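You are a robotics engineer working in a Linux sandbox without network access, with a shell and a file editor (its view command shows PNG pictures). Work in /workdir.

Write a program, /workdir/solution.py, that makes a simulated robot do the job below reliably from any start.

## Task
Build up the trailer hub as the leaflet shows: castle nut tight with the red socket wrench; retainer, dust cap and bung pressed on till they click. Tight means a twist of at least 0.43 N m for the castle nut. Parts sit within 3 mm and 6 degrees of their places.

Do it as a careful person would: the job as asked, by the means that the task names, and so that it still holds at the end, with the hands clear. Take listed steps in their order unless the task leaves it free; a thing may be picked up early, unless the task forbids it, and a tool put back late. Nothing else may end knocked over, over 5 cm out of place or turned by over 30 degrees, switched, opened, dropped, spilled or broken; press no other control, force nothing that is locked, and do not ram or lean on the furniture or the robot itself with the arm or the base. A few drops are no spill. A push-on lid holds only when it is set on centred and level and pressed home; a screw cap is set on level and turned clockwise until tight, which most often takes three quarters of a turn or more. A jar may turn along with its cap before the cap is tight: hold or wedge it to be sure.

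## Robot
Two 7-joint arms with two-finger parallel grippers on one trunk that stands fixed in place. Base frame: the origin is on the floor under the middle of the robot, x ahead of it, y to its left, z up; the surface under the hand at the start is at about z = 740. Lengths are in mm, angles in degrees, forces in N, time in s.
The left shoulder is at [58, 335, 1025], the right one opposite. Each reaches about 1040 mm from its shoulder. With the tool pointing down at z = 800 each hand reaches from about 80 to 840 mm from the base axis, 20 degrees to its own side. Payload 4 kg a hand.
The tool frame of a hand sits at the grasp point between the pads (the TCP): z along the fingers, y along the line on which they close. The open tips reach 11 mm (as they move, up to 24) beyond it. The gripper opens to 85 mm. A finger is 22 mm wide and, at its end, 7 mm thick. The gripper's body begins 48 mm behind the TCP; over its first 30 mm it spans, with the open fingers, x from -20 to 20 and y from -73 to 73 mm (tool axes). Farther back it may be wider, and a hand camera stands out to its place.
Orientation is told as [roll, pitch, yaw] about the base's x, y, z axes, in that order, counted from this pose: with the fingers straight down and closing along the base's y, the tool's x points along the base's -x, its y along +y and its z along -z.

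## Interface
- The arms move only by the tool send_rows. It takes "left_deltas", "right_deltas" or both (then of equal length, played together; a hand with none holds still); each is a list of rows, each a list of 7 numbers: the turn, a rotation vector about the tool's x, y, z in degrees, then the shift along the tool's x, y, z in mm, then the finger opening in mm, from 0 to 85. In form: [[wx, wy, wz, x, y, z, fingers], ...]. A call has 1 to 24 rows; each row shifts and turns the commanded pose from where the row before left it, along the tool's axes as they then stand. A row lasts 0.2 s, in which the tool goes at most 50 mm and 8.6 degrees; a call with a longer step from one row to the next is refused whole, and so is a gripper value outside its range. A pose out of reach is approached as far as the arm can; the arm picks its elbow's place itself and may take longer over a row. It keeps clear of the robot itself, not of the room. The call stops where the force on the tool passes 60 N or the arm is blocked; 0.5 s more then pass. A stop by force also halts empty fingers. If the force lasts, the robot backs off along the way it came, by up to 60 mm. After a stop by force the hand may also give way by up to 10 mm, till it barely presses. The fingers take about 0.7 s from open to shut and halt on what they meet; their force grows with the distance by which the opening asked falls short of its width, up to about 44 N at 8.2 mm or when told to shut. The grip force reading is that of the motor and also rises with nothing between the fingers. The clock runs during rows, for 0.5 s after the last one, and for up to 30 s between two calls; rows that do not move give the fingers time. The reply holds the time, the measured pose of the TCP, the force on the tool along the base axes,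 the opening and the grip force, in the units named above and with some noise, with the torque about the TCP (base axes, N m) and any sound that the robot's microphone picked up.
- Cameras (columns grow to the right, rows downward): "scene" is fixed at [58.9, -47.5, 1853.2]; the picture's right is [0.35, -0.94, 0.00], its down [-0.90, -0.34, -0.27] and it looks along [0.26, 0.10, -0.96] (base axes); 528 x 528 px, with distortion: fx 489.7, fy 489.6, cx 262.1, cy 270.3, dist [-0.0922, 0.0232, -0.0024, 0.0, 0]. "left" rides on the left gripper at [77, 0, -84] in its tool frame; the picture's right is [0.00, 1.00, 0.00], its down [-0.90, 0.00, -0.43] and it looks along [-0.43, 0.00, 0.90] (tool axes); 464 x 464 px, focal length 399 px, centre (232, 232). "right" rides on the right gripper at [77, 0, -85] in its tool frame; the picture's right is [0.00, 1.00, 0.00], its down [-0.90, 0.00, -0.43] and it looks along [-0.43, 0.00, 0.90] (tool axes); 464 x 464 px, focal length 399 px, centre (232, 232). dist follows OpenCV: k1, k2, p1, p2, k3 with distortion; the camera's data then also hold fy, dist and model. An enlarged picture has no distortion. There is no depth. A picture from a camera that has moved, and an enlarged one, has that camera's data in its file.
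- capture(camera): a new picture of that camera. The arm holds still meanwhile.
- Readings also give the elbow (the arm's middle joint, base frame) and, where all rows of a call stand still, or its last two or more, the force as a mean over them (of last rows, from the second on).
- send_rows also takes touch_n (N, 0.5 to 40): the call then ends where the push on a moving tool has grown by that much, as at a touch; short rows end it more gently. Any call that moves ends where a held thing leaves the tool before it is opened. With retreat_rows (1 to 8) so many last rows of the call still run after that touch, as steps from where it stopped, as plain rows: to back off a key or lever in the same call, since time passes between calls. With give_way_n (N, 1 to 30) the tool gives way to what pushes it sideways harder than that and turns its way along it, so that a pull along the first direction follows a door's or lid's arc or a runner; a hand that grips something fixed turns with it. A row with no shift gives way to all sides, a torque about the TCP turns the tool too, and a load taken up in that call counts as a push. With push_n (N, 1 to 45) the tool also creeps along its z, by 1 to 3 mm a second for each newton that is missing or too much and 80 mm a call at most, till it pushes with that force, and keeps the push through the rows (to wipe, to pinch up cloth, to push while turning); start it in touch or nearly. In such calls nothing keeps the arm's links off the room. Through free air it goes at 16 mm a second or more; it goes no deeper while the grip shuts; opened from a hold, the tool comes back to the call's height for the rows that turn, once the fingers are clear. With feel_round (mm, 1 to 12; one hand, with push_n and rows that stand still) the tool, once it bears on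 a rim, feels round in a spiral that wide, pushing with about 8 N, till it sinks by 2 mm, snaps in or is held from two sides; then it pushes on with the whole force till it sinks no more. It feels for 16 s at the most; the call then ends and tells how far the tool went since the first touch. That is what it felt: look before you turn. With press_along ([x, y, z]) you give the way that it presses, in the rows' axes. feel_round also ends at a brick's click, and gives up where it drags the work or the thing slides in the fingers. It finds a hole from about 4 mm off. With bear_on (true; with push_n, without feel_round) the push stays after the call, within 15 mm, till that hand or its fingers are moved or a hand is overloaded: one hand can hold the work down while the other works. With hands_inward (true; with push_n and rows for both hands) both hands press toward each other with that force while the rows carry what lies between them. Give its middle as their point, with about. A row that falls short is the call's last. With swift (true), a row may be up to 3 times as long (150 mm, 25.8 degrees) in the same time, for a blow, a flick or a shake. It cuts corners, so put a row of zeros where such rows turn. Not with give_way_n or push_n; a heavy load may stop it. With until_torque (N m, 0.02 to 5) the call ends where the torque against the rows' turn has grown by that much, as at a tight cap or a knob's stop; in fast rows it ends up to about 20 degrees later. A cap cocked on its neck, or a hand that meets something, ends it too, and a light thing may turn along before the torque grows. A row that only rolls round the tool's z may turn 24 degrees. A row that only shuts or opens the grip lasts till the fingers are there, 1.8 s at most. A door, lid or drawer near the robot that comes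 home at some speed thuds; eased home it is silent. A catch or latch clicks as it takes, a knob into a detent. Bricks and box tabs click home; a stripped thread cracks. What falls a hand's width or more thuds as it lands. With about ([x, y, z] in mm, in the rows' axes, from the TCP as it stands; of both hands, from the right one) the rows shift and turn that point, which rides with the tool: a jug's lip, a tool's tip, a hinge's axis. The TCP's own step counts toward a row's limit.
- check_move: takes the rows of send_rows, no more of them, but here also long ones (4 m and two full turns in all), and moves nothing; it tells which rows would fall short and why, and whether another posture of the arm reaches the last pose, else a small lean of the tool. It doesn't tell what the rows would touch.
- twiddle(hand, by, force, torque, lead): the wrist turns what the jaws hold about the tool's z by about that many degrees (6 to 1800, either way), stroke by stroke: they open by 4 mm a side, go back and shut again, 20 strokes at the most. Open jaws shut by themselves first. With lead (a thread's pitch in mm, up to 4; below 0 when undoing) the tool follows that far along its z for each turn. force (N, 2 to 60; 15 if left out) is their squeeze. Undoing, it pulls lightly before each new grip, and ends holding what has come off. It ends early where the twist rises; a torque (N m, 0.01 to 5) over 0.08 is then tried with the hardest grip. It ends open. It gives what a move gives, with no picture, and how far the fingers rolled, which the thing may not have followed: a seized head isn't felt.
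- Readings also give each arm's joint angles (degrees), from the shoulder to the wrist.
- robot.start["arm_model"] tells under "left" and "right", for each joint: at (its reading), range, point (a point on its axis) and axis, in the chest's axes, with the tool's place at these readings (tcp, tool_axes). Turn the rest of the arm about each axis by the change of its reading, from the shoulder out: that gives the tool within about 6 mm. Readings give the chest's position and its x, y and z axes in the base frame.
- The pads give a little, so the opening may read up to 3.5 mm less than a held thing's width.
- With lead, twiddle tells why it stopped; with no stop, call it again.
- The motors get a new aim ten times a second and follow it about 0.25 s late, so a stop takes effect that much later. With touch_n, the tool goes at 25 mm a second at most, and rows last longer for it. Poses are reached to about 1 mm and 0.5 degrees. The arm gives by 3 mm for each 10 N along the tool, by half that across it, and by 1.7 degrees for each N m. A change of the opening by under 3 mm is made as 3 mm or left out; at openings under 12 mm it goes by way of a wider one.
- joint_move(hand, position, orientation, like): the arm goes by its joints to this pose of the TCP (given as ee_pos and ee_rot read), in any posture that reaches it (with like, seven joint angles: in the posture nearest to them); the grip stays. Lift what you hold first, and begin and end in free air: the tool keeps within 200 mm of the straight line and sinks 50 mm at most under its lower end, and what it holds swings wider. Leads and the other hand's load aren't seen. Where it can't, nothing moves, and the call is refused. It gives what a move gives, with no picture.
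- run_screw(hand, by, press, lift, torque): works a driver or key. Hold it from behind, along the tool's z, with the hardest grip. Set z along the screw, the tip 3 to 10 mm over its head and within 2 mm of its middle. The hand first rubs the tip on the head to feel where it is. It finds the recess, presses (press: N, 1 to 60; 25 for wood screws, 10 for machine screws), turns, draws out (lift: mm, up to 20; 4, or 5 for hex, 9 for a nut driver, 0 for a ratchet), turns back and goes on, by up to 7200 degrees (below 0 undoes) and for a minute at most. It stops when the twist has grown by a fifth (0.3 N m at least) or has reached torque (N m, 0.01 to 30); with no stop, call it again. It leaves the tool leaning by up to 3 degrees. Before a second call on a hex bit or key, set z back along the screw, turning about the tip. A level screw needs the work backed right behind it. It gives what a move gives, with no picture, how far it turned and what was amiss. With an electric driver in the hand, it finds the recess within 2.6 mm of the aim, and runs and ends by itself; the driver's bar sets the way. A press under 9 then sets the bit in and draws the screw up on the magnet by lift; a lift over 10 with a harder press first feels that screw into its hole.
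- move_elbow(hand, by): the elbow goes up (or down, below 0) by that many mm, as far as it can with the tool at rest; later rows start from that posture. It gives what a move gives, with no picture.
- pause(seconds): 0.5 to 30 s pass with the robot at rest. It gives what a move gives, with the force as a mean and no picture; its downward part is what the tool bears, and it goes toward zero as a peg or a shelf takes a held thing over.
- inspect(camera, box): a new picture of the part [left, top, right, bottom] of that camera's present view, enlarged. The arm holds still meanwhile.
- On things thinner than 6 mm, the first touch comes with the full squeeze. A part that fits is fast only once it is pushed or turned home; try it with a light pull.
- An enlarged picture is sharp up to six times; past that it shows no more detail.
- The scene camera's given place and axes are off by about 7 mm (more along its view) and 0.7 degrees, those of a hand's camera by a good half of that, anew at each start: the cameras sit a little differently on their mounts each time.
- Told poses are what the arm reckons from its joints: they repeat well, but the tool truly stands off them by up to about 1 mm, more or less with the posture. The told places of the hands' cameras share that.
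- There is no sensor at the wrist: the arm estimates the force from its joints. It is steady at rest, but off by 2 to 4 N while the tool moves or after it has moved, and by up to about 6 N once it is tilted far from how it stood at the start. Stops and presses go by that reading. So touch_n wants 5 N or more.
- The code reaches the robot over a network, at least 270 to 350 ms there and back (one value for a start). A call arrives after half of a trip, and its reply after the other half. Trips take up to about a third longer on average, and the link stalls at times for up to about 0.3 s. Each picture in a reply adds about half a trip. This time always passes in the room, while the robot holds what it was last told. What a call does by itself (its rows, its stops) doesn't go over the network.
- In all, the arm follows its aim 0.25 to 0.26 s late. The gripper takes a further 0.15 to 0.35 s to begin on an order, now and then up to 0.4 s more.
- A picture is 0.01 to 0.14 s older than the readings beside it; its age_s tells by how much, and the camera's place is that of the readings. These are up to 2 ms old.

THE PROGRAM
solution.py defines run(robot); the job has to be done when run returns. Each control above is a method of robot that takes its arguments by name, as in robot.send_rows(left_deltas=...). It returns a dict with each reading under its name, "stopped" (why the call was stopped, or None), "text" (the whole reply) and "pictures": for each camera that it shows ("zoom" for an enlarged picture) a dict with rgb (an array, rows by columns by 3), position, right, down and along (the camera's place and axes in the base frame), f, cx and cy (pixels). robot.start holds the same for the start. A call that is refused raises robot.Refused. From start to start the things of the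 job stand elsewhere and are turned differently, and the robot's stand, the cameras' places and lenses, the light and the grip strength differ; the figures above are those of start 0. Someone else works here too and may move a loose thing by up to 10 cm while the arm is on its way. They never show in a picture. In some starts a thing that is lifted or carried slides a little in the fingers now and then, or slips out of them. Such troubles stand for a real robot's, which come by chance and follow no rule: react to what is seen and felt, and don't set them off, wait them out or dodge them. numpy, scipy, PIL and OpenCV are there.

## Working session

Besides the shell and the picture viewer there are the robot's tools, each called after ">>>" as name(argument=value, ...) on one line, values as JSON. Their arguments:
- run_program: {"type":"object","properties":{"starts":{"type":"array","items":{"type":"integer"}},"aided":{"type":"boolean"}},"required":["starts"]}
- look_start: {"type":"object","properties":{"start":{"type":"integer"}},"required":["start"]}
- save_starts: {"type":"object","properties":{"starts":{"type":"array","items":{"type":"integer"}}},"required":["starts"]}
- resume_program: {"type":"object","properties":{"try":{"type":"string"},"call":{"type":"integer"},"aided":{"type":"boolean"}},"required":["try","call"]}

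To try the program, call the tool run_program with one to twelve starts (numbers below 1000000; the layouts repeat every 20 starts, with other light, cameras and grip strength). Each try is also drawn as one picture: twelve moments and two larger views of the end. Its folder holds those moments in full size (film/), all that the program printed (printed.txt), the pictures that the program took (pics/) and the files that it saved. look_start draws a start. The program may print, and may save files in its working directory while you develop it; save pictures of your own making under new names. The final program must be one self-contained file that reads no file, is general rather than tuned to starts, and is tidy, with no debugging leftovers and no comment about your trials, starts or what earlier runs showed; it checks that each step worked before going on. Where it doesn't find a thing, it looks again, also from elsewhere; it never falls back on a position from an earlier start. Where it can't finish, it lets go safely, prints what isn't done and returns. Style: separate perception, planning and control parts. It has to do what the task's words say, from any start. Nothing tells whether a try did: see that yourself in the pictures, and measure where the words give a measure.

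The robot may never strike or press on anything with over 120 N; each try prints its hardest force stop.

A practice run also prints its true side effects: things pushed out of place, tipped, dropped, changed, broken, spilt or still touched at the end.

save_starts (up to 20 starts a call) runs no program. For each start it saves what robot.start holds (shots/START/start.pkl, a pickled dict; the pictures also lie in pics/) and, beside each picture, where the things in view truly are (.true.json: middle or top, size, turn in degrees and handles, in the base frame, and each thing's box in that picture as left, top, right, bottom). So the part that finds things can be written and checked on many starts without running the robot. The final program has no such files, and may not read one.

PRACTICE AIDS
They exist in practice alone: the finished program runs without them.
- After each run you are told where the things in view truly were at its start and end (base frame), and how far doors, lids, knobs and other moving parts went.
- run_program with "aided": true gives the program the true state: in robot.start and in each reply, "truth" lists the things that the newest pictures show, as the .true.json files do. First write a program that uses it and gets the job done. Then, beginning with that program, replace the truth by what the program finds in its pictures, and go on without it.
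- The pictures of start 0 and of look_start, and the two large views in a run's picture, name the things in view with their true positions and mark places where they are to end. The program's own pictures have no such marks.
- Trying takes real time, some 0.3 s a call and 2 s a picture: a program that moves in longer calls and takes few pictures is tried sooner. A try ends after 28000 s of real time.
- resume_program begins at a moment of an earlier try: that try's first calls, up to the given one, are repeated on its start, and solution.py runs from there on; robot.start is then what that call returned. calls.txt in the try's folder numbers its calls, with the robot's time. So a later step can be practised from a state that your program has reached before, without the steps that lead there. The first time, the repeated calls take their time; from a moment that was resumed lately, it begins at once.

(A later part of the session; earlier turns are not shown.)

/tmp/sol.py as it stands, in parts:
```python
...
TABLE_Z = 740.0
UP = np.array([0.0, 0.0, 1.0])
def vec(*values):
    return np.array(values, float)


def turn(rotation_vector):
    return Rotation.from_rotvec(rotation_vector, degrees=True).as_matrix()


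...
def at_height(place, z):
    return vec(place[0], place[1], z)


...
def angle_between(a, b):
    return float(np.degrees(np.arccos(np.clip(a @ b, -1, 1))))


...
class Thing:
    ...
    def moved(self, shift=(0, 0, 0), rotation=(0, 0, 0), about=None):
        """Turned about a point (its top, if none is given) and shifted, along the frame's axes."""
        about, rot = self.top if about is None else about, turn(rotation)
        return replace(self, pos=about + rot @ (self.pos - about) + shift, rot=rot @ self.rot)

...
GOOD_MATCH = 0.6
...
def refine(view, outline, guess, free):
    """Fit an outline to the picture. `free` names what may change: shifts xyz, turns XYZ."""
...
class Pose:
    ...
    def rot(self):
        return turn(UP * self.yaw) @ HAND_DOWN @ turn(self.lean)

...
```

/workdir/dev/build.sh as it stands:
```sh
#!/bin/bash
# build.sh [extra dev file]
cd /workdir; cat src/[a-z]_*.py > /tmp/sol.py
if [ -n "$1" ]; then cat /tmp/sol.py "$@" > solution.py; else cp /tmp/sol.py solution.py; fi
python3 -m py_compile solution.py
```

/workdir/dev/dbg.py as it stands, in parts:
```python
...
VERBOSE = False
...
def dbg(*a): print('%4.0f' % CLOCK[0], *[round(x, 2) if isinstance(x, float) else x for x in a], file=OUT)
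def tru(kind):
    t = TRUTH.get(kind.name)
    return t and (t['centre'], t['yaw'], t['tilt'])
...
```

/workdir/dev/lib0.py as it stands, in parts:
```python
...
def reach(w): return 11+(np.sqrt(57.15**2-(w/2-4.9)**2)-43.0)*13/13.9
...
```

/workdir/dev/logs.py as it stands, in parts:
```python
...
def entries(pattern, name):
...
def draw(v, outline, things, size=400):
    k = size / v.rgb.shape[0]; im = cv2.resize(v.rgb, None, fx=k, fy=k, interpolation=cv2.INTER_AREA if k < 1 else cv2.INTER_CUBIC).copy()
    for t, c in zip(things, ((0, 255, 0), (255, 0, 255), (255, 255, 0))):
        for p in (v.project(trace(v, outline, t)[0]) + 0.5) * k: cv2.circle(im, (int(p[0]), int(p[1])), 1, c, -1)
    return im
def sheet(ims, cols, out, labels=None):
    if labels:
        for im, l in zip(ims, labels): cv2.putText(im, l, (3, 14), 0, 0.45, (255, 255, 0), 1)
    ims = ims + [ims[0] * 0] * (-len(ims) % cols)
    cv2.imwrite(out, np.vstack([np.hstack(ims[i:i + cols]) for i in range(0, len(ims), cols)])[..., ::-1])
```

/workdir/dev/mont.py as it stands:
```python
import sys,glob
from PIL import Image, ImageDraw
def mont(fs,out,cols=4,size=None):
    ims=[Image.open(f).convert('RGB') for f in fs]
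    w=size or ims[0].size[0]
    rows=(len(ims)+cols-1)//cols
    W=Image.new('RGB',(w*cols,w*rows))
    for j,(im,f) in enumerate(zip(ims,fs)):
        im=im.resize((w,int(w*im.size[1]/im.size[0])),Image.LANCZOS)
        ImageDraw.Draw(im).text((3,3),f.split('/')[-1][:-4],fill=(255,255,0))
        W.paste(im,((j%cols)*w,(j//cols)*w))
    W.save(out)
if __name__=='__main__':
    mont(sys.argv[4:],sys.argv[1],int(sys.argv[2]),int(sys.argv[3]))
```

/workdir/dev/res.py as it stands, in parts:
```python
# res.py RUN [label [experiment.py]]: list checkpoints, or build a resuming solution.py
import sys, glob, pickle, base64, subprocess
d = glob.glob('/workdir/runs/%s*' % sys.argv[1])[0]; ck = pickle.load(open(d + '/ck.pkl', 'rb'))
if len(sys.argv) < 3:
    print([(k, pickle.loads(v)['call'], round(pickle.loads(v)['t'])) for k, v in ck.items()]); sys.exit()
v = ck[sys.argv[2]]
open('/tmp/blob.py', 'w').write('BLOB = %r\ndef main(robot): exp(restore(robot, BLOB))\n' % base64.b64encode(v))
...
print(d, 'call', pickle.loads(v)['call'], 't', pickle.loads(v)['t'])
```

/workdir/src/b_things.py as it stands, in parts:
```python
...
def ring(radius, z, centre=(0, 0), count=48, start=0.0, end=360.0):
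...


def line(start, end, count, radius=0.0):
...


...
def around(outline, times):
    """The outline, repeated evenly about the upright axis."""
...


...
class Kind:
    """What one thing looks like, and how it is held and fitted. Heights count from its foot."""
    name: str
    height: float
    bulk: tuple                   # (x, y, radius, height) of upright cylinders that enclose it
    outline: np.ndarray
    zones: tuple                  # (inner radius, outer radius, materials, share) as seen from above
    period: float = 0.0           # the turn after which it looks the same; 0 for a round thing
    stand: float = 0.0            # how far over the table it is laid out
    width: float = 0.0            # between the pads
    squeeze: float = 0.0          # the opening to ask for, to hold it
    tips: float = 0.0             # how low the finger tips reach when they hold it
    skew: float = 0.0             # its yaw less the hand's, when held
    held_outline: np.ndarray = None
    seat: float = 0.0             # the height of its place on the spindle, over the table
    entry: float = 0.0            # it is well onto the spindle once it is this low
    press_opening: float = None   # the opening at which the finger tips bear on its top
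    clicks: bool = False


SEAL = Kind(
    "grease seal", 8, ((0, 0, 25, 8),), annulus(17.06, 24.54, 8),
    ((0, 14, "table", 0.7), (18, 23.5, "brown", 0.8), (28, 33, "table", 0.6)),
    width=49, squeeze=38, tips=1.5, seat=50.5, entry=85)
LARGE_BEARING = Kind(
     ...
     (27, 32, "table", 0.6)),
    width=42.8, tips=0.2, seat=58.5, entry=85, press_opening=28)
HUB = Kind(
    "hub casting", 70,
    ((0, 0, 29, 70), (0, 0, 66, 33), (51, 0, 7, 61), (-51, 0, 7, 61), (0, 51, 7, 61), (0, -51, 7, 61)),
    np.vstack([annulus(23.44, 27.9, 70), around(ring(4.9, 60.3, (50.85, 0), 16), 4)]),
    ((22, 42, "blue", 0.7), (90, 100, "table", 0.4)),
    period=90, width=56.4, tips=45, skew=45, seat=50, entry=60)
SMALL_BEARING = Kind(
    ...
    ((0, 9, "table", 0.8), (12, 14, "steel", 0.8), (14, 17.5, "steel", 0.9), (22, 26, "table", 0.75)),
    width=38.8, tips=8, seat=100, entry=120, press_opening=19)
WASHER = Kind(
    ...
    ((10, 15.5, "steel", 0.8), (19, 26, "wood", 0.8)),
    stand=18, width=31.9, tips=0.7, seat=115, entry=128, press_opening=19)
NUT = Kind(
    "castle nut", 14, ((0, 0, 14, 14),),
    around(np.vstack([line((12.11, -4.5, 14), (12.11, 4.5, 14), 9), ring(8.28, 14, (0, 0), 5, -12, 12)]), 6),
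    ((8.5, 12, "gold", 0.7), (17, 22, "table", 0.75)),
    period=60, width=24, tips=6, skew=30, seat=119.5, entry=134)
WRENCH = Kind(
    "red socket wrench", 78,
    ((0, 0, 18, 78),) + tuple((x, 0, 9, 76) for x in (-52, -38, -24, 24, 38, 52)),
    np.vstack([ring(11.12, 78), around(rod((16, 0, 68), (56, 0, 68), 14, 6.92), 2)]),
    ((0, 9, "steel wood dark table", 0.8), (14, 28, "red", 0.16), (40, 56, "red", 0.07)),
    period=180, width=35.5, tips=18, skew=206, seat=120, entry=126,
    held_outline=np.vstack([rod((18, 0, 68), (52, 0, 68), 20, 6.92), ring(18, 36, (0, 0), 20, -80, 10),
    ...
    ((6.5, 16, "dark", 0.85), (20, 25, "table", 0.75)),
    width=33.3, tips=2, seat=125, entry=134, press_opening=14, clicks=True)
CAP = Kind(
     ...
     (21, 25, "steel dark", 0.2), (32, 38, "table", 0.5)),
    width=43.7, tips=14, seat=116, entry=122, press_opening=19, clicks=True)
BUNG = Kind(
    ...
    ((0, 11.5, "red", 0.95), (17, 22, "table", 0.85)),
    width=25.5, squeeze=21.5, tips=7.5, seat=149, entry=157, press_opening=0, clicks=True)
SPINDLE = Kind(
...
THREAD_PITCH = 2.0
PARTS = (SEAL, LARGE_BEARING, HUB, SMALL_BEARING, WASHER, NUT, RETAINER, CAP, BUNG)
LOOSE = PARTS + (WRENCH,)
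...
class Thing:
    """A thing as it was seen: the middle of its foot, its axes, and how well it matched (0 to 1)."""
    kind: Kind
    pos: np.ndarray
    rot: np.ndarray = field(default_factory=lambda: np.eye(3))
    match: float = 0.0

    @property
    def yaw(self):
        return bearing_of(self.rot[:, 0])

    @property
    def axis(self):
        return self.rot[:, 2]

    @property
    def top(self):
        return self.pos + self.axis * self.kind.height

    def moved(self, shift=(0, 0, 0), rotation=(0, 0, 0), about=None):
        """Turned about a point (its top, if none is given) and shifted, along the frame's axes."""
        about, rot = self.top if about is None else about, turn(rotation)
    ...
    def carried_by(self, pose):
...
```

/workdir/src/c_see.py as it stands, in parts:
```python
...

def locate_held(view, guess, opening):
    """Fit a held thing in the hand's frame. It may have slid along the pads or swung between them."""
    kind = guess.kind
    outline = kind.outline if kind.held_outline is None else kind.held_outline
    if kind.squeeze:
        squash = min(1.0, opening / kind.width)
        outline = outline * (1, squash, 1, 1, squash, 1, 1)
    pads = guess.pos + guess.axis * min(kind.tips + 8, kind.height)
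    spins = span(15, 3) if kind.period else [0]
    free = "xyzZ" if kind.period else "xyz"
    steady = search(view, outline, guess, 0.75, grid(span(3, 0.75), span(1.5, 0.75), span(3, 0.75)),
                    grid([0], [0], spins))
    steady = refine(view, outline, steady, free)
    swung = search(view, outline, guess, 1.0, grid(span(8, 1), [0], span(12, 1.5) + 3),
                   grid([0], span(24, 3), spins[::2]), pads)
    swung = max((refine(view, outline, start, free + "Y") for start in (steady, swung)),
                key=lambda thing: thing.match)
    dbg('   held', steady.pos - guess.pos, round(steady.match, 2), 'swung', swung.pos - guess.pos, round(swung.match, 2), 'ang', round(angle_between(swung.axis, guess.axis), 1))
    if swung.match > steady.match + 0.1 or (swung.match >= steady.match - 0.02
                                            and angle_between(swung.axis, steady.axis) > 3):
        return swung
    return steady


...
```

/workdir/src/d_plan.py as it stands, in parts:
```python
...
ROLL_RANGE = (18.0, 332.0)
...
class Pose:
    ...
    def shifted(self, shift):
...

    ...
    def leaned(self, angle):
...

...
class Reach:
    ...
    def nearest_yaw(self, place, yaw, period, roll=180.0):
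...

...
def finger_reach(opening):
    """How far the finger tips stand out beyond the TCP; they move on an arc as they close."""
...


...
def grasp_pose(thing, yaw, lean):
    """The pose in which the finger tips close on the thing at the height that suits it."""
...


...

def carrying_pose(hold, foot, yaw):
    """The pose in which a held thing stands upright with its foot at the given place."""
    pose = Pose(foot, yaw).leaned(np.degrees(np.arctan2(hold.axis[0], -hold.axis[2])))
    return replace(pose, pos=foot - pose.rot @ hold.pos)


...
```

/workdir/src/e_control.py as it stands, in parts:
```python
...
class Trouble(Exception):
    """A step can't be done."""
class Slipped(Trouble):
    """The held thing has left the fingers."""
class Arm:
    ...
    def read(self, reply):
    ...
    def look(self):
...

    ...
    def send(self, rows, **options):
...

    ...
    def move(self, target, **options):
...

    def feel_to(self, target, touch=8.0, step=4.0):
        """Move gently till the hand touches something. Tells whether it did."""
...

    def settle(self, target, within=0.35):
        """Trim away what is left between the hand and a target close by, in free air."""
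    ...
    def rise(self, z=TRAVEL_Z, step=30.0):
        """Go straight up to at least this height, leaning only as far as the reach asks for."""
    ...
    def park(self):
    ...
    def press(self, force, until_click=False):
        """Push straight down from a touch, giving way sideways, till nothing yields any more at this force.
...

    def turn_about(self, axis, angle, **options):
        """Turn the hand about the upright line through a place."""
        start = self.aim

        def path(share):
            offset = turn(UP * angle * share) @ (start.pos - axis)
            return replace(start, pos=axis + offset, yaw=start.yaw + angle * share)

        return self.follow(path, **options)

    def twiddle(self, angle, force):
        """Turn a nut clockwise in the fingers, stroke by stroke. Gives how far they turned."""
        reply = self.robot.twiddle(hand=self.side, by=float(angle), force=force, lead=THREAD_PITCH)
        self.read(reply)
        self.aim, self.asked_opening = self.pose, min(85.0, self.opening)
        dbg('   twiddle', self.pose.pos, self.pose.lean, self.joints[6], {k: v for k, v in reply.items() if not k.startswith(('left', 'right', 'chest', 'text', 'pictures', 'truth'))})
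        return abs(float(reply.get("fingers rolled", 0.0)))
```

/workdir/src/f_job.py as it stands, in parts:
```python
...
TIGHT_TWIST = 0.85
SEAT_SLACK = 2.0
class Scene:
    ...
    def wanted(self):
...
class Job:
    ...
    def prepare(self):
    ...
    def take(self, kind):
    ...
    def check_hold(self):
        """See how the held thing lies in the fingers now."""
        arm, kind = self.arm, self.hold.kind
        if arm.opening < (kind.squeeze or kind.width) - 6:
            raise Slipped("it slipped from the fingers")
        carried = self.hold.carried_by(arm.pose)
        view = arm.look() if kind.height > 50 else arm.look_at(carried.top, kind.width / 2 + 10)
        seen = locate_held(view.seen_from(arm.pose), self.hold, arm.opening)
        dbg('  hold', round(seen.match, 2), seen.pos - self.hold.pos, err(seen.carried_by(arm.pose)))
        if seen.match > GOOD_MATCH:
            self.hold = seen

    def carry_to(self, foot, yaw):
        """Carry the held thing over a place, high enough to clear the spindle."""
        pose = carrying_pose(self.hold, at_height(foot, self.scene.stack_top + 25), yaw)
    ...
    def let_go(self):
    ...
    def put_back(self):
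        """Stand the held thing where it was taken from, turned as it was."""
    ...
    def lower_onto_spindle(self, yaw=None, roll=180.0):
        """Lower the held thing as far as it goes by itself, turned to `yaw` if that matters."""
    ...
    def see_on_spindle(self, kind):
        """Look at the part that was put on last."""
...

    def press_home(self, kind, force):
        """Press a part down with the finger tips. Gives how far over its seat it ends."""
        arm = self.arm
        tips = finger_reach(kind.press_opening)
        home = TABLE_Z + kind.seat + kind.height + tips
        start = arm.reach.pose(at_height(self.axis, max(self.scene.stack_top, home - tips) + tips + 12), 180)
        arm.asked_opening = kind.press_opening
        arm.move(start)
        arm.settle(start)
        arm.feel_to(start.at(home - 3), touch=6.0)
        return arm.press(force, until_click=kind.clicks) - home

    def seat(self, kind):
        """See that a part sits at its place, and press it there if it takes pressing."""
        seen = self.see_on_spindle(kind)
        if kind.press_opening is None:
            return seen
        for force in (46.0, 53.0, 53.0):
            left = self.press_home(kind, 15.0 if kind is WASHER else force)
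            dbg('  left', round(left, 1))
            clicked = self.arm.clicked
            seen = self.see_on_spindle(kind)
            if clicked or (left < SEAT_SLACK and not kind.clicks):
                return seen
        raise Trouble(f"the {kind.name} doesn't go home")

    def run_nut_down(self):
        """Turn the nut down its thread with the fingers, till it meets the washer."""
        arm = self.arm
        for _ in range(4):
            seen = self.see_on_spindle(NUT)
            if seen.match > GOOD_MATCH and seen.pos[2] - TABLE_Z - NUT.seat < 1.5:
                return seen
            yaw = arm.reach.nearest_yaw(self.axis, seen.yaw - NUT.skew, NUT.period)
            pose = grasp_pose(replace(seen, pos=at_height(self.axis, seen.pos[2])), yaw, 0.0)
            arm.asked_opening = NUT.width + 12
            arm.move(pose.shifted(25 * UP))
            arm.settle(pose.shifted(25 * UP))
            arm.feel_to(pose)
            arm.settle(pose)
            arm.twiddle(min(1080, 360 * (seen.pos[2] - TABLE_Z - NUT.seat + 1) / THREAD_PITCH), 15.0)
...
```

```bash
cd /workdir; python3 - <<'E'
def sub(f,a,b):
    s=open(f).read(); assert s.count(a)==1,(f,a,s.count(a)); open(f,'w').write(s.replace(a,b))
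f='src/b_things.py'
sub(f,'''    press_opening: float = None   # the opening at which the finger tips bear on its top
''','''    press_opening: float = 19.0   # the opening at which the finger tips bear on its top
    press_lean: float = 0.0       # the lean at which the palm passes the spindle's tip meanwhile
    press_force: float = 46.0
''')
sub(f,'width=49, squeeze=38, tips=1.5, seat=50.5, entry=85)','width=49, squeeze=38, tips=1.5, seat=50.5, entry=85, press_opening=36, press_lean=35, press_force=25)')
sub(f,'skew=45, seat=50, entry=60)','skew=45, seat=50, entry=60, press_opening=44, press_force=15)')
sub(f,'seat=100, entry=120, press_opening=19)','seat=101, entry=120)')
sub(f,'seat=115, entry=128, press_opening=19)','seat=116, entry=128, press_force=15)')
sub(f,'seat=120, entry=126,','seat=120, entry=128,')
sub(f,'entry=122, press_opening=19, clicks','entry=122, clicks')
f='src/d_plan.py'
sub(f,'''def carrying_pose(''','''def pressing_pose(reach, kind, top):
    """The pose in which the lowest line of the finger tips runs through the middle of a part's top."""
    pose = reach.pose(top, 180).leaned(kind.press_lean)
    tips = vec(-11 * np.sign(kind.press_lean), 0, finger_reach(kind.press_opening))
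    return pose.shifted(-pose.rot @ tips)


def carrying_pose(''')
f='src/e_control.py'
sub(f,'''    def turn_about(self, axis, angle, **options):
        """Turn the hand about the upright line through a place."""
        start = self.aim

        def path(share):
            offset = turn(UP * angle * share) @ (start.pos - axis)
            return replace(start, pos=axis + offset, yaw=start.yaw + angle * share)
''','''    def turn_about(self, axis, angle, pitch=0.0, **options):
        """Turn the hand about the upright line through a place, following a thread of this pitch."""
        start = self.aim

        def path(share):
            offset = turn(UP * angle * share) @ (start.pos - axis) + UP * pitch * angle * share / 360
            return replace(start, pos=axis + offset, yaw=start.yaw + angle * share)
''')
sub(f,'''    def twiddle(self, angle, force):
        """Turn a nut clockwise in the fingers, stroke by stroke. Gives how far they turned."""
        reply = self.robot.twiddle(hand=self.side, by=float(angle), force=force, lead=THREAD_PITCH)
''','''    def clockwise_room(self):
        """How far the wrist can still turn clockwise."""
        return self.aim.yaw - min(self.reach.pose(self.aim.pos, roll).yaw for roll in ROLL_RANGE)

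    def steady_twist(self):
        self.send([np.zeros(6)] * 4)
        return self.twist

    def twiddle(self, angle):
        """Turn a nut lightly clockwise in the fingers, stroke by stroke. Tells whether it met resistance."""
        reply = self.robot.twiddle(hand=self.side, by=float(angle), force=15.0, torque=0.08, lead=THREAD_PITCH)
''')
sub(f,'''        return abs(float(reply.get("fingers rolled", 0.0)))
''','''        return bool(reply.get("stopped"))
''')
f='src/d_plan.py'
sub(f,'''    @property
    def rest(self):''','''    @property
    def wound_up(self):
        """The roll from which the wrist can turn farthest clockwise."""
        return ROLL_RANGE[self.sign > 0]

    @property
    def rest(self):''')
s=open('src/f_job.py').read()
i=s.index('    def press_home(self')
s=s[:i]+'''    def press_home(self, kind, force):
        """Press a part down with the finger tips. Gives how far over its seat it ends."""
        arm = self.arm
        top = at_height(self.axis, TABLE_Z + kind.seat + kind.height)
        home = pressing_pose(arm.reach, kind, top)
        start = home.shifted(UP * (max(self.scene.stack_top - top[2], 0) + 12))
        arm.asked_opening = kind.press_opening
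        arm.move(start)
        arm.settle(start)
        arm.feel_to(home.shifted(-3 * UP), touch=6.0)
        left = arm.press(force, until_click=kind.clicks) - home.pos[2]
        arm.rise(start.pos[2], step=15.0)
        return left

    def seat(self, kind):
        """Press a part home, and see that it sits at its place."""
        seen = self.see_on_spindle(kind)
        for force in (kind.press_force, 46.0, 53.0, 53.0):
            left = self.press_home(kind, force)
            dbg('  left', round(left, 1))
            clicked = self.arm.clicked
            seen = self.see_on_spindle(kind)
            if clicked or (left < SEAT_SLACK and not kind.clicks):
                return seen
        raise Trouble(f"the {kind.name} doesn't go home")

    def start_nut(self):
        """Give the nut its first turn while it is still held level."""
        arm = self.arm
        arm.move(arm.aim.shifted(-0.5 * UP))
        arm.turn_about(self.hold.carried_by(arm.pose).pos, -arm.clockwise_room(), THREAD_PITCH)
        dbg('  started', round(self.held_height, 1), arm.force, arm.twist)

    def run_nut_down(self):
        """Turn the nut down its thread with the fingers, till it meets the washer."""
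        arm = self.arm
        for _ in range(6):
            seen = self.see_on_spindle(NUT)
            gap = seen.pos[2] - TABLE_Z - NUT.seat
            if seen.match > GOOD_MATCH and gap < SEAT_SLACK:
                return seen
            yaw = arm.reach.nearest_yaw(self.axis, seen.yaw - NUT.skew, NUT.period)
            pose = grasp_pose(replace(seen, pos=at_height(self.axis, seen.pos[2])), yaw, 0.0)
            arm.asked_opening = NUT.width + 12
            arm.move(pose.shifted(25 * UP))
            arm.settle(pose.shifted(25 * UP))
            arm.feel_to(pose)
            arm.settle(pose)
            arm.twiddle(np.clip(360 * (gap - 1) / THREAD_PITCH, 180, 1080))
        raise Trouble("the castle nut doesn't run down its thread")

    def pull_wrench(self):
        """Turn the wrench clockwise as far as the wrist goes, or till the nut is tight. Tells which."""
        arm = self.arm
        socket, idle = self.hold.carried_by(arm.pose).pos, arm.steady_twist()
        twist = 0.0
        while arm.clockwise_room() > 3 and twist < TIGHT_TWIST:
            if twist < TIGHT_TWIST - 0.4:
                stopped = arm.turn_about(socket, -min(arm.clockwise_room(), 60), turn_step=4.0,
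                                         until_torque=TIGHT_TWIST - 0.25 - max(twist, 0))
                if stopped:
                    arm.turn_about(socket, -1.5)
            else:
                arm.turn_about(socket, -min(arm.clockwise_room(), 4))
            twist = arm.steady_twist() - idle
            dbg('  turned', round(arm.pose.yaw), round(twist, 2), arm.force)
        return twist >= TIGHT_TWIST

    def tighten_nut(self):
        nut_yaw = self.see_on_spindle(NUT).yaw
        self.take(WRENCH)
        arm = self.arm
        for _ in range(4):
            self.lower_onto_spindle(nut_yaw, arm.reach.wound_up)
            arm.move(arm.aim.shifted(0.7 * UP))
            tight = self.pull_wrench()
            arm.aim = arm.pose
            arm.turn_about(self.axis, 2.0)
            arm.rise(arm.pose.pos[2] + 40, step=8.0)
            self.check_hold()
            nut_yaw = self.hold.carried_by(arm.pose).yaw - 2.0
            if tight:
                break
        self.put_back()
        if not tight:
            raise Trouble("the castle nut doesn't get tight")

    def fit(self, kind):
        self.take(kind)
        if kind is NUT:
            self.lower_onto_spindle(roll=self.arm.reach.wound_up)
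            self.start_nut()
        else:
            self.lower_onto_spindle(self.scene.spindle.yaw + 45 if kind is HUB else None)
        self.let_go()
        seen = self.run_nut_down() if kind is NUT else self.seat(kind)
        self.scene.fitted.append(replace(seen, pos=at_height(self.axis, TABLE_Z + kind.seat)))

    def persist(self, step):
        """Do a step, and begin it anew when the thing in hand is lost."""
        for _ in range(4):
            try:
                return step()
            except Slipped:
                dbg('  SLIPPED', self.arm.pose.pos, self.arm.opening)
                self.let_go()
                self.arm.rise()
                self.arm.look()
                dbg('  now', [tru(k) for k in LOOSE if k not in self.scene.loose and k in self.scene.wanted()])
        raise Trouble("things keep slipping from the fingers")

    def build(self):
        self.prepare()
        for kind in PARTS:
            dbg('==', kind.name)
            self.persist(partial(self.fit, kind))
            if kind is NUT:
                dbg('== wrench')
                self.persist(self.tighten_nut)
        for arm in self.arms:
            arm.park()


def run(robot):
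    Job(robot).build()
'''
open('src/f_job.py','w').write(s)
f='src/f_job.py'
sub(f,'''        if seen.match > GOOD_MATCH:
            self.hold = seen
''','''        if seen.match > GOOD_MATCH:
            self.hold = seen
        elif kind.squeeze and seen.match < 0.3:
            raise Slipped("it slipped from the fingers")
''')
sub('src/b_things.py','line((12.11, -4.5, 14), (12.11, 4.5, 14), 9), ring(8.28, 14','line((12.0, -4.5, 14), (12.0, 4.5, 14), 9), ring(8.15, 14')
E
cat > dev/x1.py <<'E'
def exp(job):
    global VERBOSE; VERBOSE = True
    job.seat(SEAL); dbg(tru(SEAL))
E
python3 dev/res.py 028 seat_grease_seal
```

```text
/workdir/runs/028_start4 call 66 t 130.8
```

>>> resume_program(try="028_start4", call=66, aided=true)

```text
start 4: the program ran to its end; ended at 164 s after 23 calls; force stops 0; side effects: none; picture: runs/030_start4/film.png
truly, at the start (base frame, mm): grease seal middle [396.0, 99.0, 744.0], turned 150.0 degrees; large bearing middle [388.0, -45.0, 747.0], turned 68.0 degrees; hub casting middle [472.0, 335.0, 775.0], turned 36.0 degrees; small bearing middle [485.0, 169.0, 747.0], turned 5.0 degrees; spindle washer middle [420.0, -140.0, 760.0], turned -90.0 degrees; castle nut middle [371.0, -218.0, 747.0], turned 163.0 degrees; nut retainer middle [573.0, -216.0, 746.0], turned 108.0 degrees; dust cap middle [481.0, -246.0, 759.0], turned -21.0 degrees; rubber bung middle [573.0, -145.0, 747.0], turned 88.0 degrees; red socket wrench middle [537.0, -368.0, 779.0], turned -104.0 degrees
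truly, at the end (base frame, mm): grease seal middle [530.0, 0.0, 794.0], turned 151.0 degrees; large bearing middle [388.0, -45.0, 747.0], turned 68.0 degrees; small bearing middle [485.0, 169.0, 747.0], turned 5.0 degrees; spindle washer middle [420.0, -140.0, 760.0], turned -90.0 degrees; castle nut middle [371.0, -218.0, 747.0], turned 163.0 degrees; nut retainer middle [573.0, -216.0, 746.0], turned 108.0 degrees; dust cap middle [481.0, -246.0, 759.0], turned -21.0 degrees; rubber bung middle [573.0, -145.0, 747.0], turned 88.0 degrees; trailer hub leaflet middle [823.0, -62.0, 873.0], turned -90.0 degrees; red socket wrench middle [537.0, -368.0, 779.0], turned -104.0 degrees
```

```bash
cd /workdir; cat runs/030*/dbg.txt; ls runs/030*/pics; cat > dev/x1.py <<'E'
def exp(job):
    arm = job.arm
    job.lower_onto_spindle(roll=arm.reach.wound_up); job.start_nut(); job.let_go()
    job.scene.fitted.append(job.run_nut_down()); job.tighten_nut(); dbg(tru(NUT), tru(HUB))
E
python3 dev/res.py 028 lower_onto_spindle_castle_nut
```

```text
 137    on spindle grease seal [0.2 0.2 2.4] 0.75 along 0.3 tilt 3.0
 137   seen 0.75 over seat 2.2 e(-0.0 -0.1 -0.3 t3)
 153      press [526.8   0.9 824.2] [-3.5  4.  15.6] 36.0 False
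 154      press [526.7   1.4 822.7] [-4.4  5.3 22.1] 36.3 False
 155      press [526.6   1.4 822.7] [-4.   5.9 28. ] 36.3 False
 156      press [526.4   1.5 822.6] [-4.8  5.4 32. ] 36.9 False
 156    pressed [526.4   1.5 822.6] [-4.8  5.4 32. ] 36.9 False
 160   left -0.9
 163    on spindle grease seal [ 0.4 -0.5 -0.4] 0.77 along 1.9 tilt 0.7
 163   seen 0.77 over seat -2.3 e(-0.3 -0.4 -1.8 t0)
 163 ([530.0, 0.0, 794.0], 151.0, 0)
088_left.json
088_left.png
089_right.json
089_right.png
093_zoom.json
093_zoom.png
113_zoom.json
113_zoom.png
/workdir/runs/028_start4 call 303 t 501.7
```

>>> resume_program(try="028_start4", call=303, aided=true)

```text
start 4: the program ran to its end; ended at 697 s after 93 calls; force stops 0; side effects: none; picture: runs/031_start4/film.png
truly, at the start (base frame, mm): grease seal middle [396.0, 99.0, 744.0], turned 150.0 degrees; large bearing middle [388.0, -45.0, 747.0], turned 68.0 degrees; hub casting middle [472.0, 335.0, 775.0], turned 36.0 degrees; small bearing middle [485.0, 169.0, 747.0], turned 5.0 degrees; spindle washer middle [420.0, -140.0, 760.0], turned -90.0 degrees; castle nut middle [371.0, -218.0, 747.0], turned 163.0 degrees; nut retainer middle [573.0, -216.0, 746.0], turned 108.0 degrees; dust cap middle [481.0, -246.0, 759.0], turned -21.0 degrees; rubber bung middle [573.0, -145.0, 747.0], turned 88.0 degrees; red socket wrench middle [537.0, -368.0, 779.0], turned -104.0 degrees
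truly, at the end (base frame, mm): hub casting middle [530.0, 0.0, 825.0], turned 0.0 degrees; small bearing middle [530.0, 0.0, 849.0], turned -9.0 degrees; spindle washer middle [530.0, 0.0, 859.0], turned -74.0 degrees; castle nut middle [710.0, -66.0, 752.0], turned 134.0 degrees; nut retainer middle [573.0, -216.0, 746.0], turned 108.0 degrees; dust cap middle [481.0, -246.0, 759.0], turned -21.0 degrees; rubber bung middle [573.0, -145.0, 747.0], turned 88.0 degrees; trailer hub leaflet middle [823.0, -62.0, 873.0], turned -90.0 degrees; red socket wrench middle [537.0, -368.0, 779.0], turned -104.0 degrees
, line 1447, in exp
    job.scene.fitted.append(job.run_nut_down()); job.tighten_nut(); dbg(tru(NUT), tru(HUB))
                            ~~~~~~~~~~~~~~~~^^
  File "solution.py", line 1424, in g
    return f(job, *a, **k)
  File "solution.py", line 1287, in run_nut_down
    raise Trouble("the castle nut doesn't run down its thread")
<run_path>.Trouble: the castle nut doesn't run down its thread
```

```bash
cd /workdir; cat runs/031*/dbg.txt
```

```text
 512    held [ 0.5 -0.5 -1.3] 0.76 swung [-4.2 -0.3  3.4] 0.87 ang 5.5
 512   hold 0.87 [-4.2 -0.3  3.4] e(1.2 -3.3 -3.0 y0 t0)
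 518   lowered 131.8 [  1.   -0.5 -17.2] [0.7 1.4 2.3] e(-0.2 0.2 -27.2 y0 t0)
 530   started 131.4 [2.3 2.5 1.1] -0.08
 534    on spindle castle nut [-1.6 -0.7  4.3] 0.38 along 2.9 tilt 11.7
 534   seen 0.38 over seat 1.7 e(-180.5 64.6 116.2 y27 t90)
 555    twiddle [530.2  -0.3 891. ] [0.2 0.3 0. ] 3.3 {'stopped': 'the twist at the wrist rose to the torque asked for', 'time': 555.3, 'fingers rolled': 0.0, 'strokes': 2}
 558    on spindle castle nut [-0.7  0.2  0.1] 0.39 along -1.4 tilt 8.4
 558   seen 0.39 over seat 1.3 e(-180.5 65.5 115.8 y-0 t90)
 582    twiddle [530.1  -0.1 890.7] [0.1 0.4 0. ] -26.2 {'stopped': 'the twist at the wrist rose to the torque asked for', 'time': 581.6, 'fingers rolled': 0.0, 'strokes': 2}
 585    on spindle castle nut [-0.2  0.1 -3.6] 0.43 along -0.4 tilt 1.1
 585   seen 0.43 over seat -3.2 e(-180.2 65.7 111.3 y-11 t90)
 613    twiddle [529.6  -0.1 886.1] [0. 0. 0.] -14.8 {'stopped': 'the twist at the wrist rose to the torque asked for', 'time': 612.8, 'fingers rolled': 0.0, 'strokes': 2}
 616    on spindle castle nut [-0.2 -0.2 -2.7] 0.51 along -0.3 tilt 7.7
 616   seen 0.51 over seat -2.5 e(-180.3 65.5 112.0 y6 t90)
 646    twiddle [530.6  -0.2 888. ] [ 0.1 -0.1 -0. ] -29.2 {'stopped': 'the twist at the wrist rose to the torque asked for', 'time': 645.6, 'fingers rolled': 1.0, 'strokes': 2}
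 649    on spindle castle nut [-0.5  0.2 -3.9] 0.48 along -1.1 tilt 1.0
 649   seen 0.48 over seat -3.0 e(-180.2 65.8 111.5 y-7 t90)
 673    twiddle [529.8  -0.1 886.1] [ 0.   0.1 -0. ] -18.2 {'stopped': 'the twist at the wrist rose to the torque asked for', 'time': 672.9, 'fingers rolled': 0.0, 'strokes': 2}
 676    on spindle castle nut [1.  0.2 2.3] 0.39 along 1.8 tilt 5.7
 676   seen 0.39 over seat 0.6 e(-180.0 66.3 115.1 y16 t90)
 697    twiddle [530.2  -0.9 889.8] [0.1 0.2 0. ] 13.6 {'stopped': 'the twist at the wrist rose to the torque asked for', 'time': 697.1, 'fingers rolled': 0.0, 'strokes': 2}
 697 Traceback (most recent call last):
  File "solution.py", line 1438, in run
    try: main(Spy(robot))
         ~~~~^^^^^^^^^^^^
  File "solution.py", line 1443, in main
    def main(robot): exp(restore(robot, BLOB))
                     ~~~^^^^^^^^^^^^^^^^^^^^^^
  File "solution.py", line 1447, in exp
    job.scene.fitted.append(job.run_nut_down()); job.tighten_nut(); dbg(tru(NUT), tru(HUB))
                            ~~~~~~~~~~~~~~~~^^
  File "solution.py", line 1424, in g
    return f(job, *a, **k)
  File "solution.py", line 1287, in run_nut_down
    raise Trouble("the castle nut doesn't run down its thread")
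<run_path>.Trouble: the castle nut doesn't run down its thread
```

```bash
cd /workdir; sed -n 303,335p runs/031*/calls.txt | tr '\n' ';'; ls runs/031*/pics | grep png | head; python3 dev/mont.py /tmp/m.png 3 420 $(ls runs/031*/pics/*zoom.png | head -2) runs/028*/pics/31[0-9]_zoom.png
```

```text
303 501.7 s send_rows;304 503.1 s pause;305 503.4 s capture;306 504.0 s capture;307 506.2 s send_rows;308 510.9 s send_rows;309 512.1 s send_rows;310 512.5 s inspect;311 514.0 s send_rows;312 515.1 s send_rows;313 516.1 s send_rows;314 518.5 s send_rows;315 519.6 s send_rows;316 525.3 s send_rows;317 529.5 s send_rows;318 530.9 s send_rows;319 532.2 s send_rows;320 533.8 s send_rows;321 534.2 s inspect;322 539.1 s send_rows;323 540.2 s send_rows;324 541.2 s send_rows;325 543.5 s send_rows;326 555.3 s twiddle;327 556.8 s send_rows;328 558.5 s send_rows;329 558.8 s inspect;330 561.0 s send_rows;331 563.3 s send_rows;332 564.4 s send_rows;333 565.5 s send_rows;334 566.6 s send_rows;335 567.6 s send_rows;350_left.png
351_right.png
355_zoom.png
367_zoom.png
376_zoom.png
389_zoom.png
407_zoom.png
426_zoom.png
439_zoom.png
```

View /tmp/m.png

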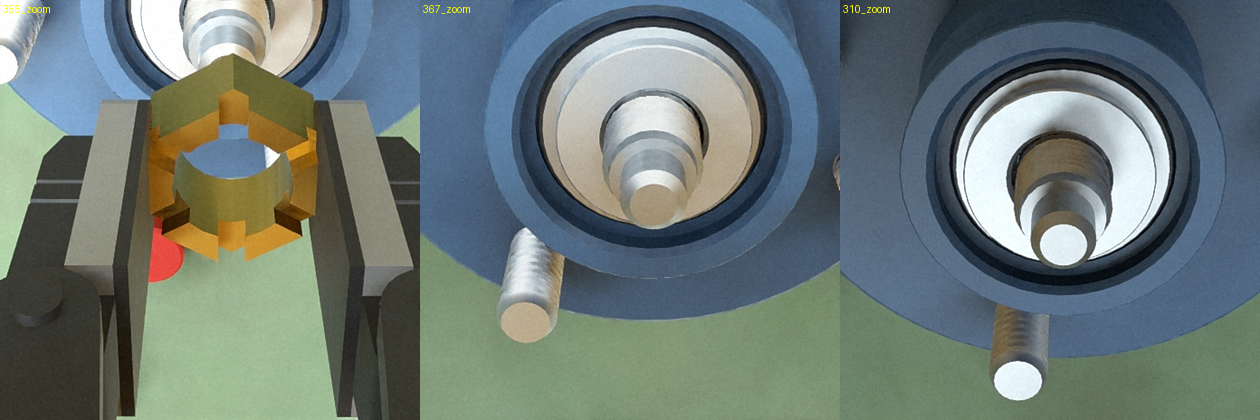

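```bash
cd /workdir; cat > /tmp/t.py <<'E'
import sys; sys.path.insert(0,'/workdir/dev')
from logs import *
ims=[]
for d,v,a,tr,t in entries('0[23][81]*','locate_held'):
    g=a[0]; k=g.kind
    if k is not NUT: continue
    print(g.pos, g.yaw, g.axis)
    s=refine(v,k.outline,g.moved((0,0.4,0)),'xy')
    print(s.pos-g.pos,s.match)
    ims.append(draw(v,k.outline,[s],760))
sheet(ims,2,'/tmp/h.png')
E
python3 /tmp/t.py
```

```text
[ 0.2  0.  29.6] 150.01665232610625 [-0. -0. -1.]
[-0.   0.6  0. ] 0.7857142857142857
[ 0.2  0.  29.6] 150.01665232610625 [-0. -0. -1.]
[-0.5 -0.2  0. ] 0.7023809523809523
```

View /tmp/h.png

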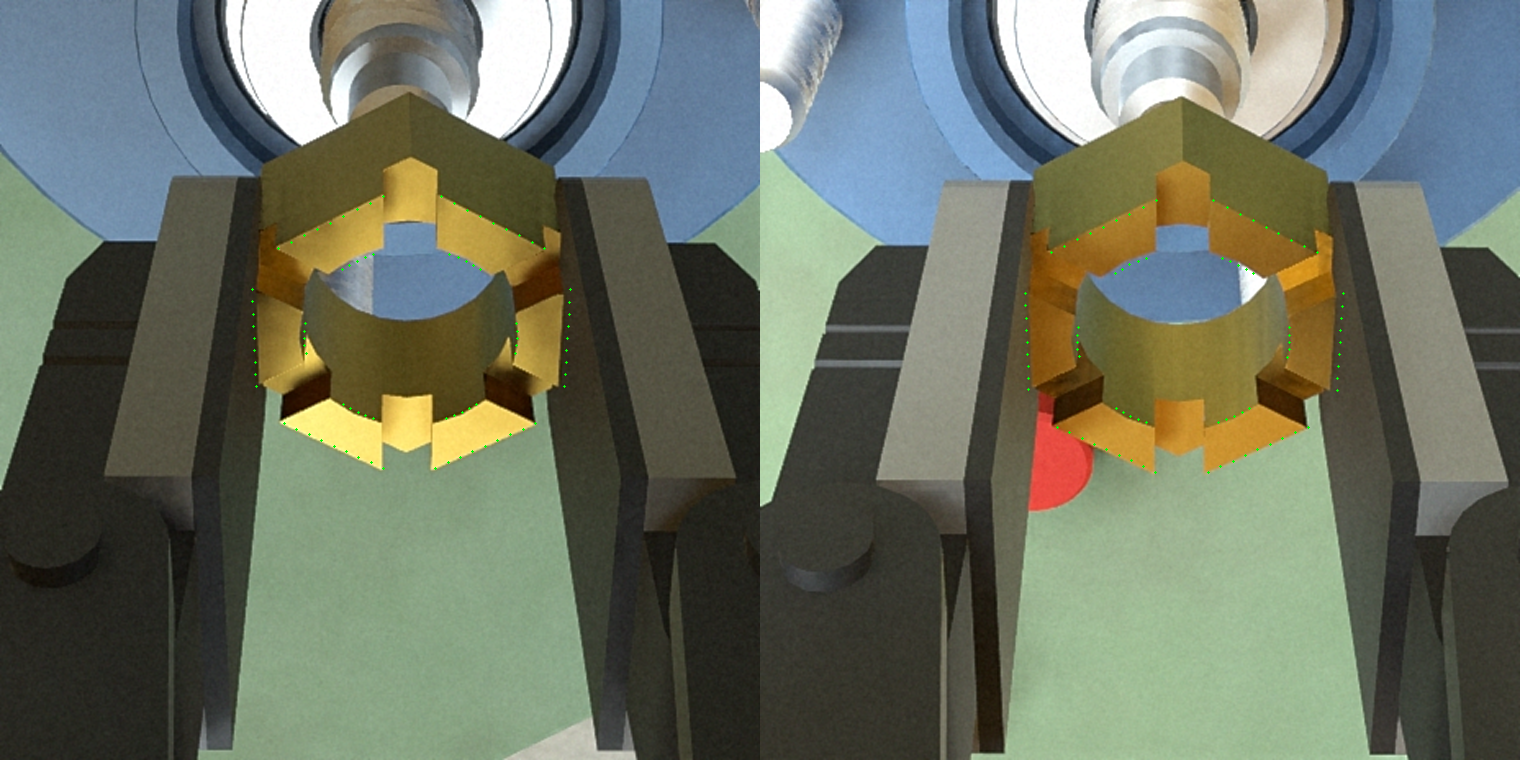

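```bash
cd /workdir; python3 - <<'E'
def sub(f,a,b):
    s=open(f).read(); assert s.count(a)==1,(f,a,s.count(a)); open(f,'w').write(s.replace(a,b))
f='src/b_things.py'
sub(f,'''    held_outline: np.ndarray = None
''','''    foot: np.ndarray = field(default_factory=lambda: np.zeros((0, 7)))      # its lower edge
    held_outline: np.ndarray = None
''')
sub(f,'press_opening=36, press_lean=35','foot=ring(24.5, 0), press_opening=36, press_lean=35')
sub(f,'entry=85, press_opening=28)','entry=85, foot=ring(22, 2), press_opening=28)')
sub(f,'seat=101, entry=120)','seat=101, entry=120, foot=ring(20, 11))')
sub(f,'entry=128, press_force=15)','entry=128, foot=ring(17, 0.7), press_force=15)')
sub(f,'seat=119.5, entry=134)','seat=119.5, entry=132.5,\n    foot=around(line((12, -6, 0), (12, 6, 0), 12), 6))')
sub(f,'entry=134, press_opening=14,','entry=134, foot=ring(16.9, 0), press_opening=14,')
sub(f,'entry=122, clicks','entry=122, foot=ring(24.5, 4), clicks')
sub(f,'entry=157, press_opening=0,','entry=157, foot=ring(13, 6), press_opening=0,')
f='src/c_see.py'
sub(f,'''def locate_held(view, guess, opening):
    """Fit a held thing in the hand's frame. It may have slid along the pads or swung between them."""
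    kind = guess.kind
    outline = kind.outline if kind.held_outline is None else kind.held_outline
    if kind.squeeze:
        squash = min(1.0, opening / kind.width)
        outline = outline * (1, squash, 1, 1, squash, 1, 1)
''','''def outline_in_hand(hold, opening):
    """The edges of a held thing that the hand's camera sees clear of the pads."""
    kind = hold.kind
    if kind.held_outline is not None:
        return kind.held_outline
    ahead = (kind.foot[:, :2] @ hold.rot[0, :2]) > 0.6 * np.hypot(*kind.foot[:, :2].T)
    outline = np.vstack([kind.outline, kind.foot[ahead]])
    if kind.squeeze:
        squash = min(1.0, opening / kind.width)
        outline = outline * (1, squash, 1, 1, squash, 1, 1)
    along, across = (outline[:, :2] @ hold.rot[:2, :2].T).T
    return outline[(np.abs(across) < opening / 2 - 1.2) | (along > 20)]


def locate_held(view, guess, opening):
    """Fit a held thing in the hand's frame. It may have slid along the pads or swung between them."""
    kind, outline = guess.kind, outline_in_hand(guess, opening)
''')
E
dev/build.sh; cat > /tmp/t.py <<'E'
import sys; sys.path.insert(0,'/workdir/dev')
from logs import *
ims=[];ls=[]
for d,v,a,tr,t in entries('0[23][81]*','locate_held'):
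    g=a[0]; k=g.kind
    if k is WRENCH and t>805: continue
    s=locate_held(v,*a); o=outline_in_hand(*a)
    s2=refine(v,o,s,'xyzY')
    print(k.name,s.pos-g.pos,round(s.match,2),s2.pos-g.pos,round(s2.match,2),round(angle_between(s2.axis,g.axis),1))
    ims.append(draw(v,o,[refine(v,o,g.moved(s.pos-g.pos)if 0 else g.moved((0,(s.pos-g.pos)[1],0)),'xy')],400))
sheet(ims,4,'/tmp/h.png')
E
python3 /tmp/t.py
```

```text
grease seal [-0.3  0.3 -0.4] 0.85 [-0.2  0.3 -0.5] 0.83 1.5
large bearing [-0.2  0.2 -0. ] 0.96 [-0.8  0.2  0.5] 0.97 0.9
hub casting [ 0.4  0.3 -0.3] 0.82 [ 0.1  0.3 -0.2] 0.81 0.3
small bearing [ 1.   0.1 -0.2] 0.9 [ 1.   0.1 -0.2] 0.9 0.0
spindle washer [-0.4  0.5 -0.2] 0.94 [-0.6  0.5  0.1] 0.96 0.4
castle nut [ 0.7  0.4 -1. ] 0.94 [ 0.5  0.4 -0.9] 0.95 0.5
red socket wrench [-0.6 -0.9 -2.6] 0.93 [-0.6 -0.9 -2.6] 0.93 3.0
nut retainer [-0.6  1.2 -0.5] 0.92 [-0.5  1.2 -0.7] 0.89 0.3
dust cap [ 0.8  1.1 -1. ] 0.95 [ 0.9  1.1 -1. ] 0.94 0.1
rubber bung [ 0.6  1.  -0.2] 0.86 [0.2 0.9 0.3] 0.88 0.5
castle nut [ 0.3 -0.5 -1.1] 0.95 [ 0.2 -0.5 -1. ] 0.95 0.3
```

View /tmp/h.png

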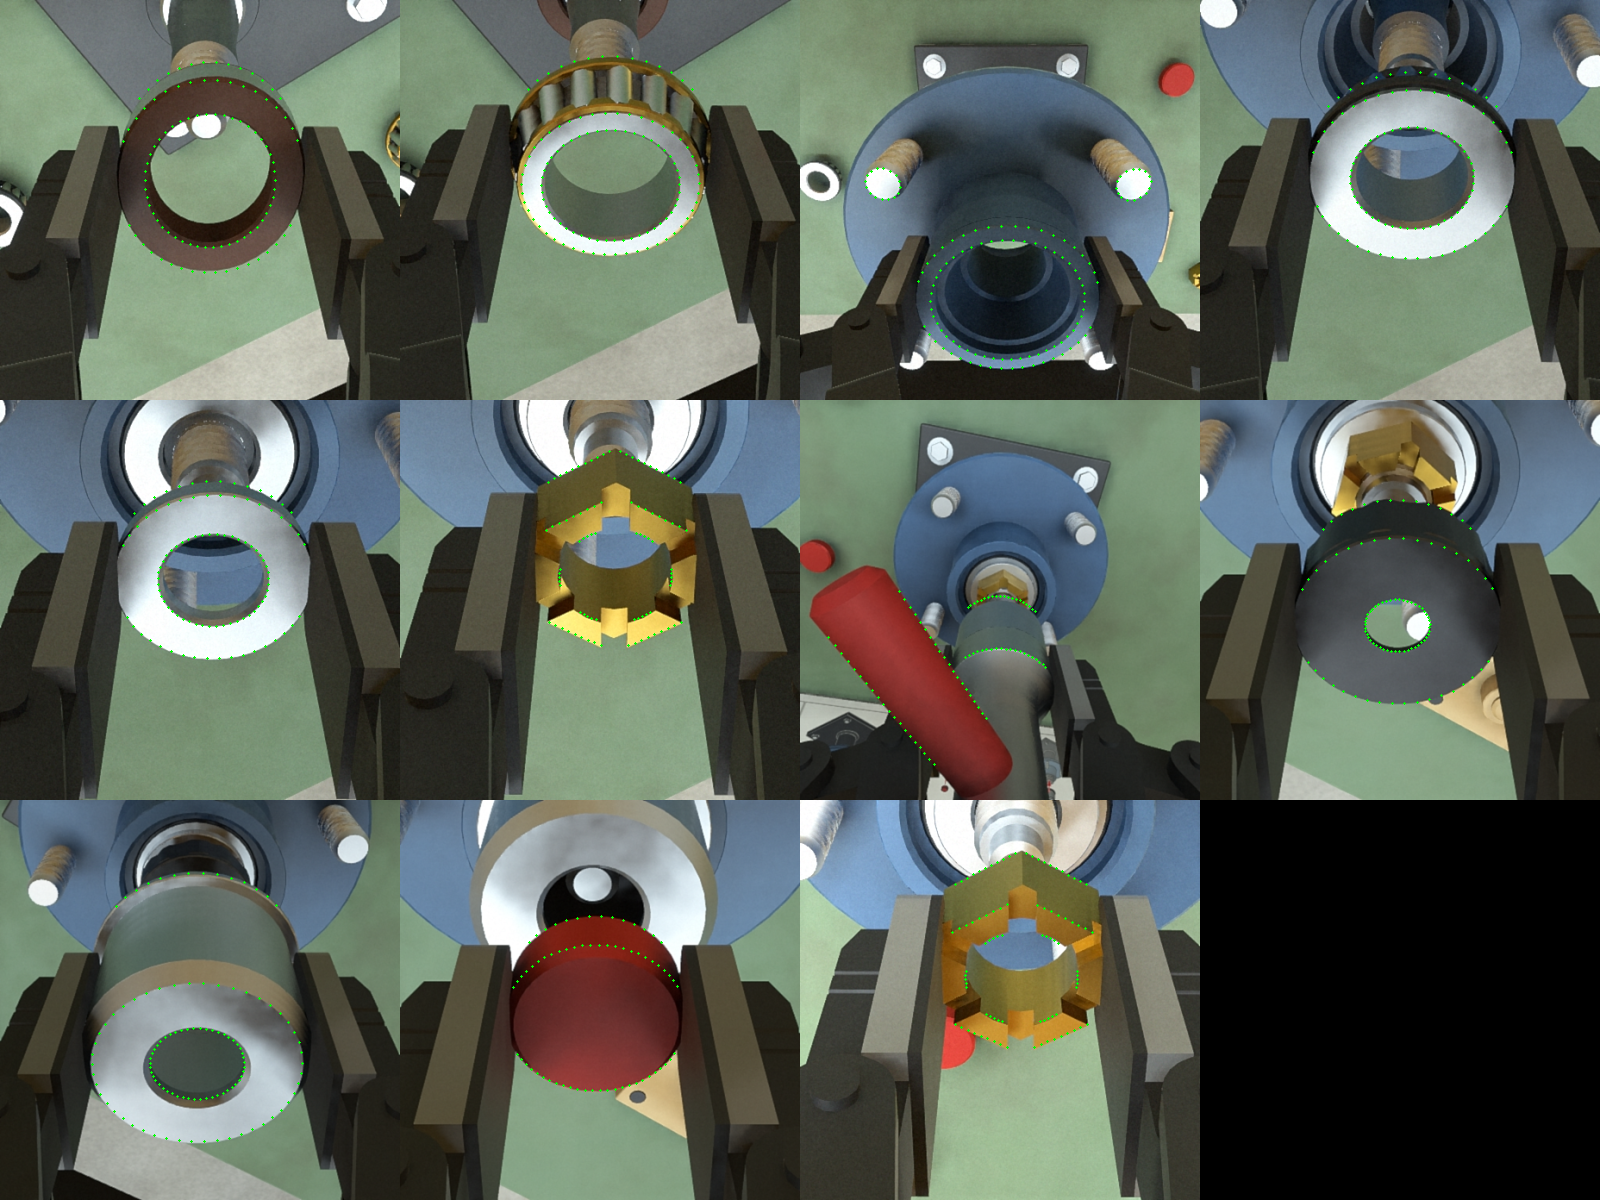

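```bash
cd /workdir; python3 - <<'E'
def sub(f,a,b):
    s=open(f).read(); assert s.count(a)==1,(f,a,s.count(a)); open(f,'w').write(s.replace(a,b))
sub('src/f_job.py','''            if seen.match > GOOD_MATCH and gap < SEAT_SLACK:
                return seen
''','''            if seen.match < 0.55:
                raise Trouble("the castle nut isn't on the spindle")
            if gap < SEAT_SLACK:
                return seen
''')
sub('src/c_see.py','angle_between(swung.axis, steady.axis) > 3)','angle_between(swung.axis, steady.axis) > 4)')
E
python3 dev/res.py 028 lower_onto_spindle_castle_nut
```

```text
/workdir/runs/028_start4 call 303 t 501.7
```

>>> resume_program(try="028_start4", call=303, aided=true)

```text
start 4: the program ran to its end; ended at 861 s after 128 calls; force stops 0; side effects: none; picture: runs/032_start4/film.png
truly, at the start (base frame, mm): grease seal middle [396.0, 99.0, 744.0], turned 150.0 degrees; large bearing middle [388.0, -45.0, 747.0], turned 68.0 degrees; hub casting middle [472.0, 335.0, 775.0], turned 36.0 degrees; small bearing middle [485.0, 169.0, 747.0], turned 5.0 degrees; spindle washer middle [420.0, -140.0, 760.0], turned -90.0 degrees; castle nut middle [371.0, -218.0, 747.0], turned 163.0 degrees; nut retainer middle [573.0, -216.0, 746.0], turned 108.0 degrees; dust cap middle [481.0, -246.0, 759.0], turned -21.0 degrees; rubber bung middle [573.0, -145.0, 747.0], turned 88.0 degrees; red socket wrench middle [537.0, -368.0, 779.0], turned -104.0 degrees
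truly, at the end (base frame, mm): hub casting middle [530.0, 0.0, 825.0], turned -2.0 degrees; small bearing middle [530.0, 0.0, 848.0], turned -2.0 degrees; spindle washer middle [530.0, 0.0, 857.0], turned -78.0 degrees; castle nut middle [530.0, 0.0, 866.0], turned -34.0 degrees; nut retainer middle [573.0, -216.0, 746.0], turned 108.0 degrees; dust cap middle [481.0, -246.0, 759.0], turned -21.0 degrees; rubber bung middle [573.0, -145.0, 747.0], turned 88.0 degrees; red socket wrench middle [537.0, -368.0, 779.0], turned -107.0 degrees; trailer hub leaflet middle [823.0, -62.0, 873.0], turned -90.0 degrees
```

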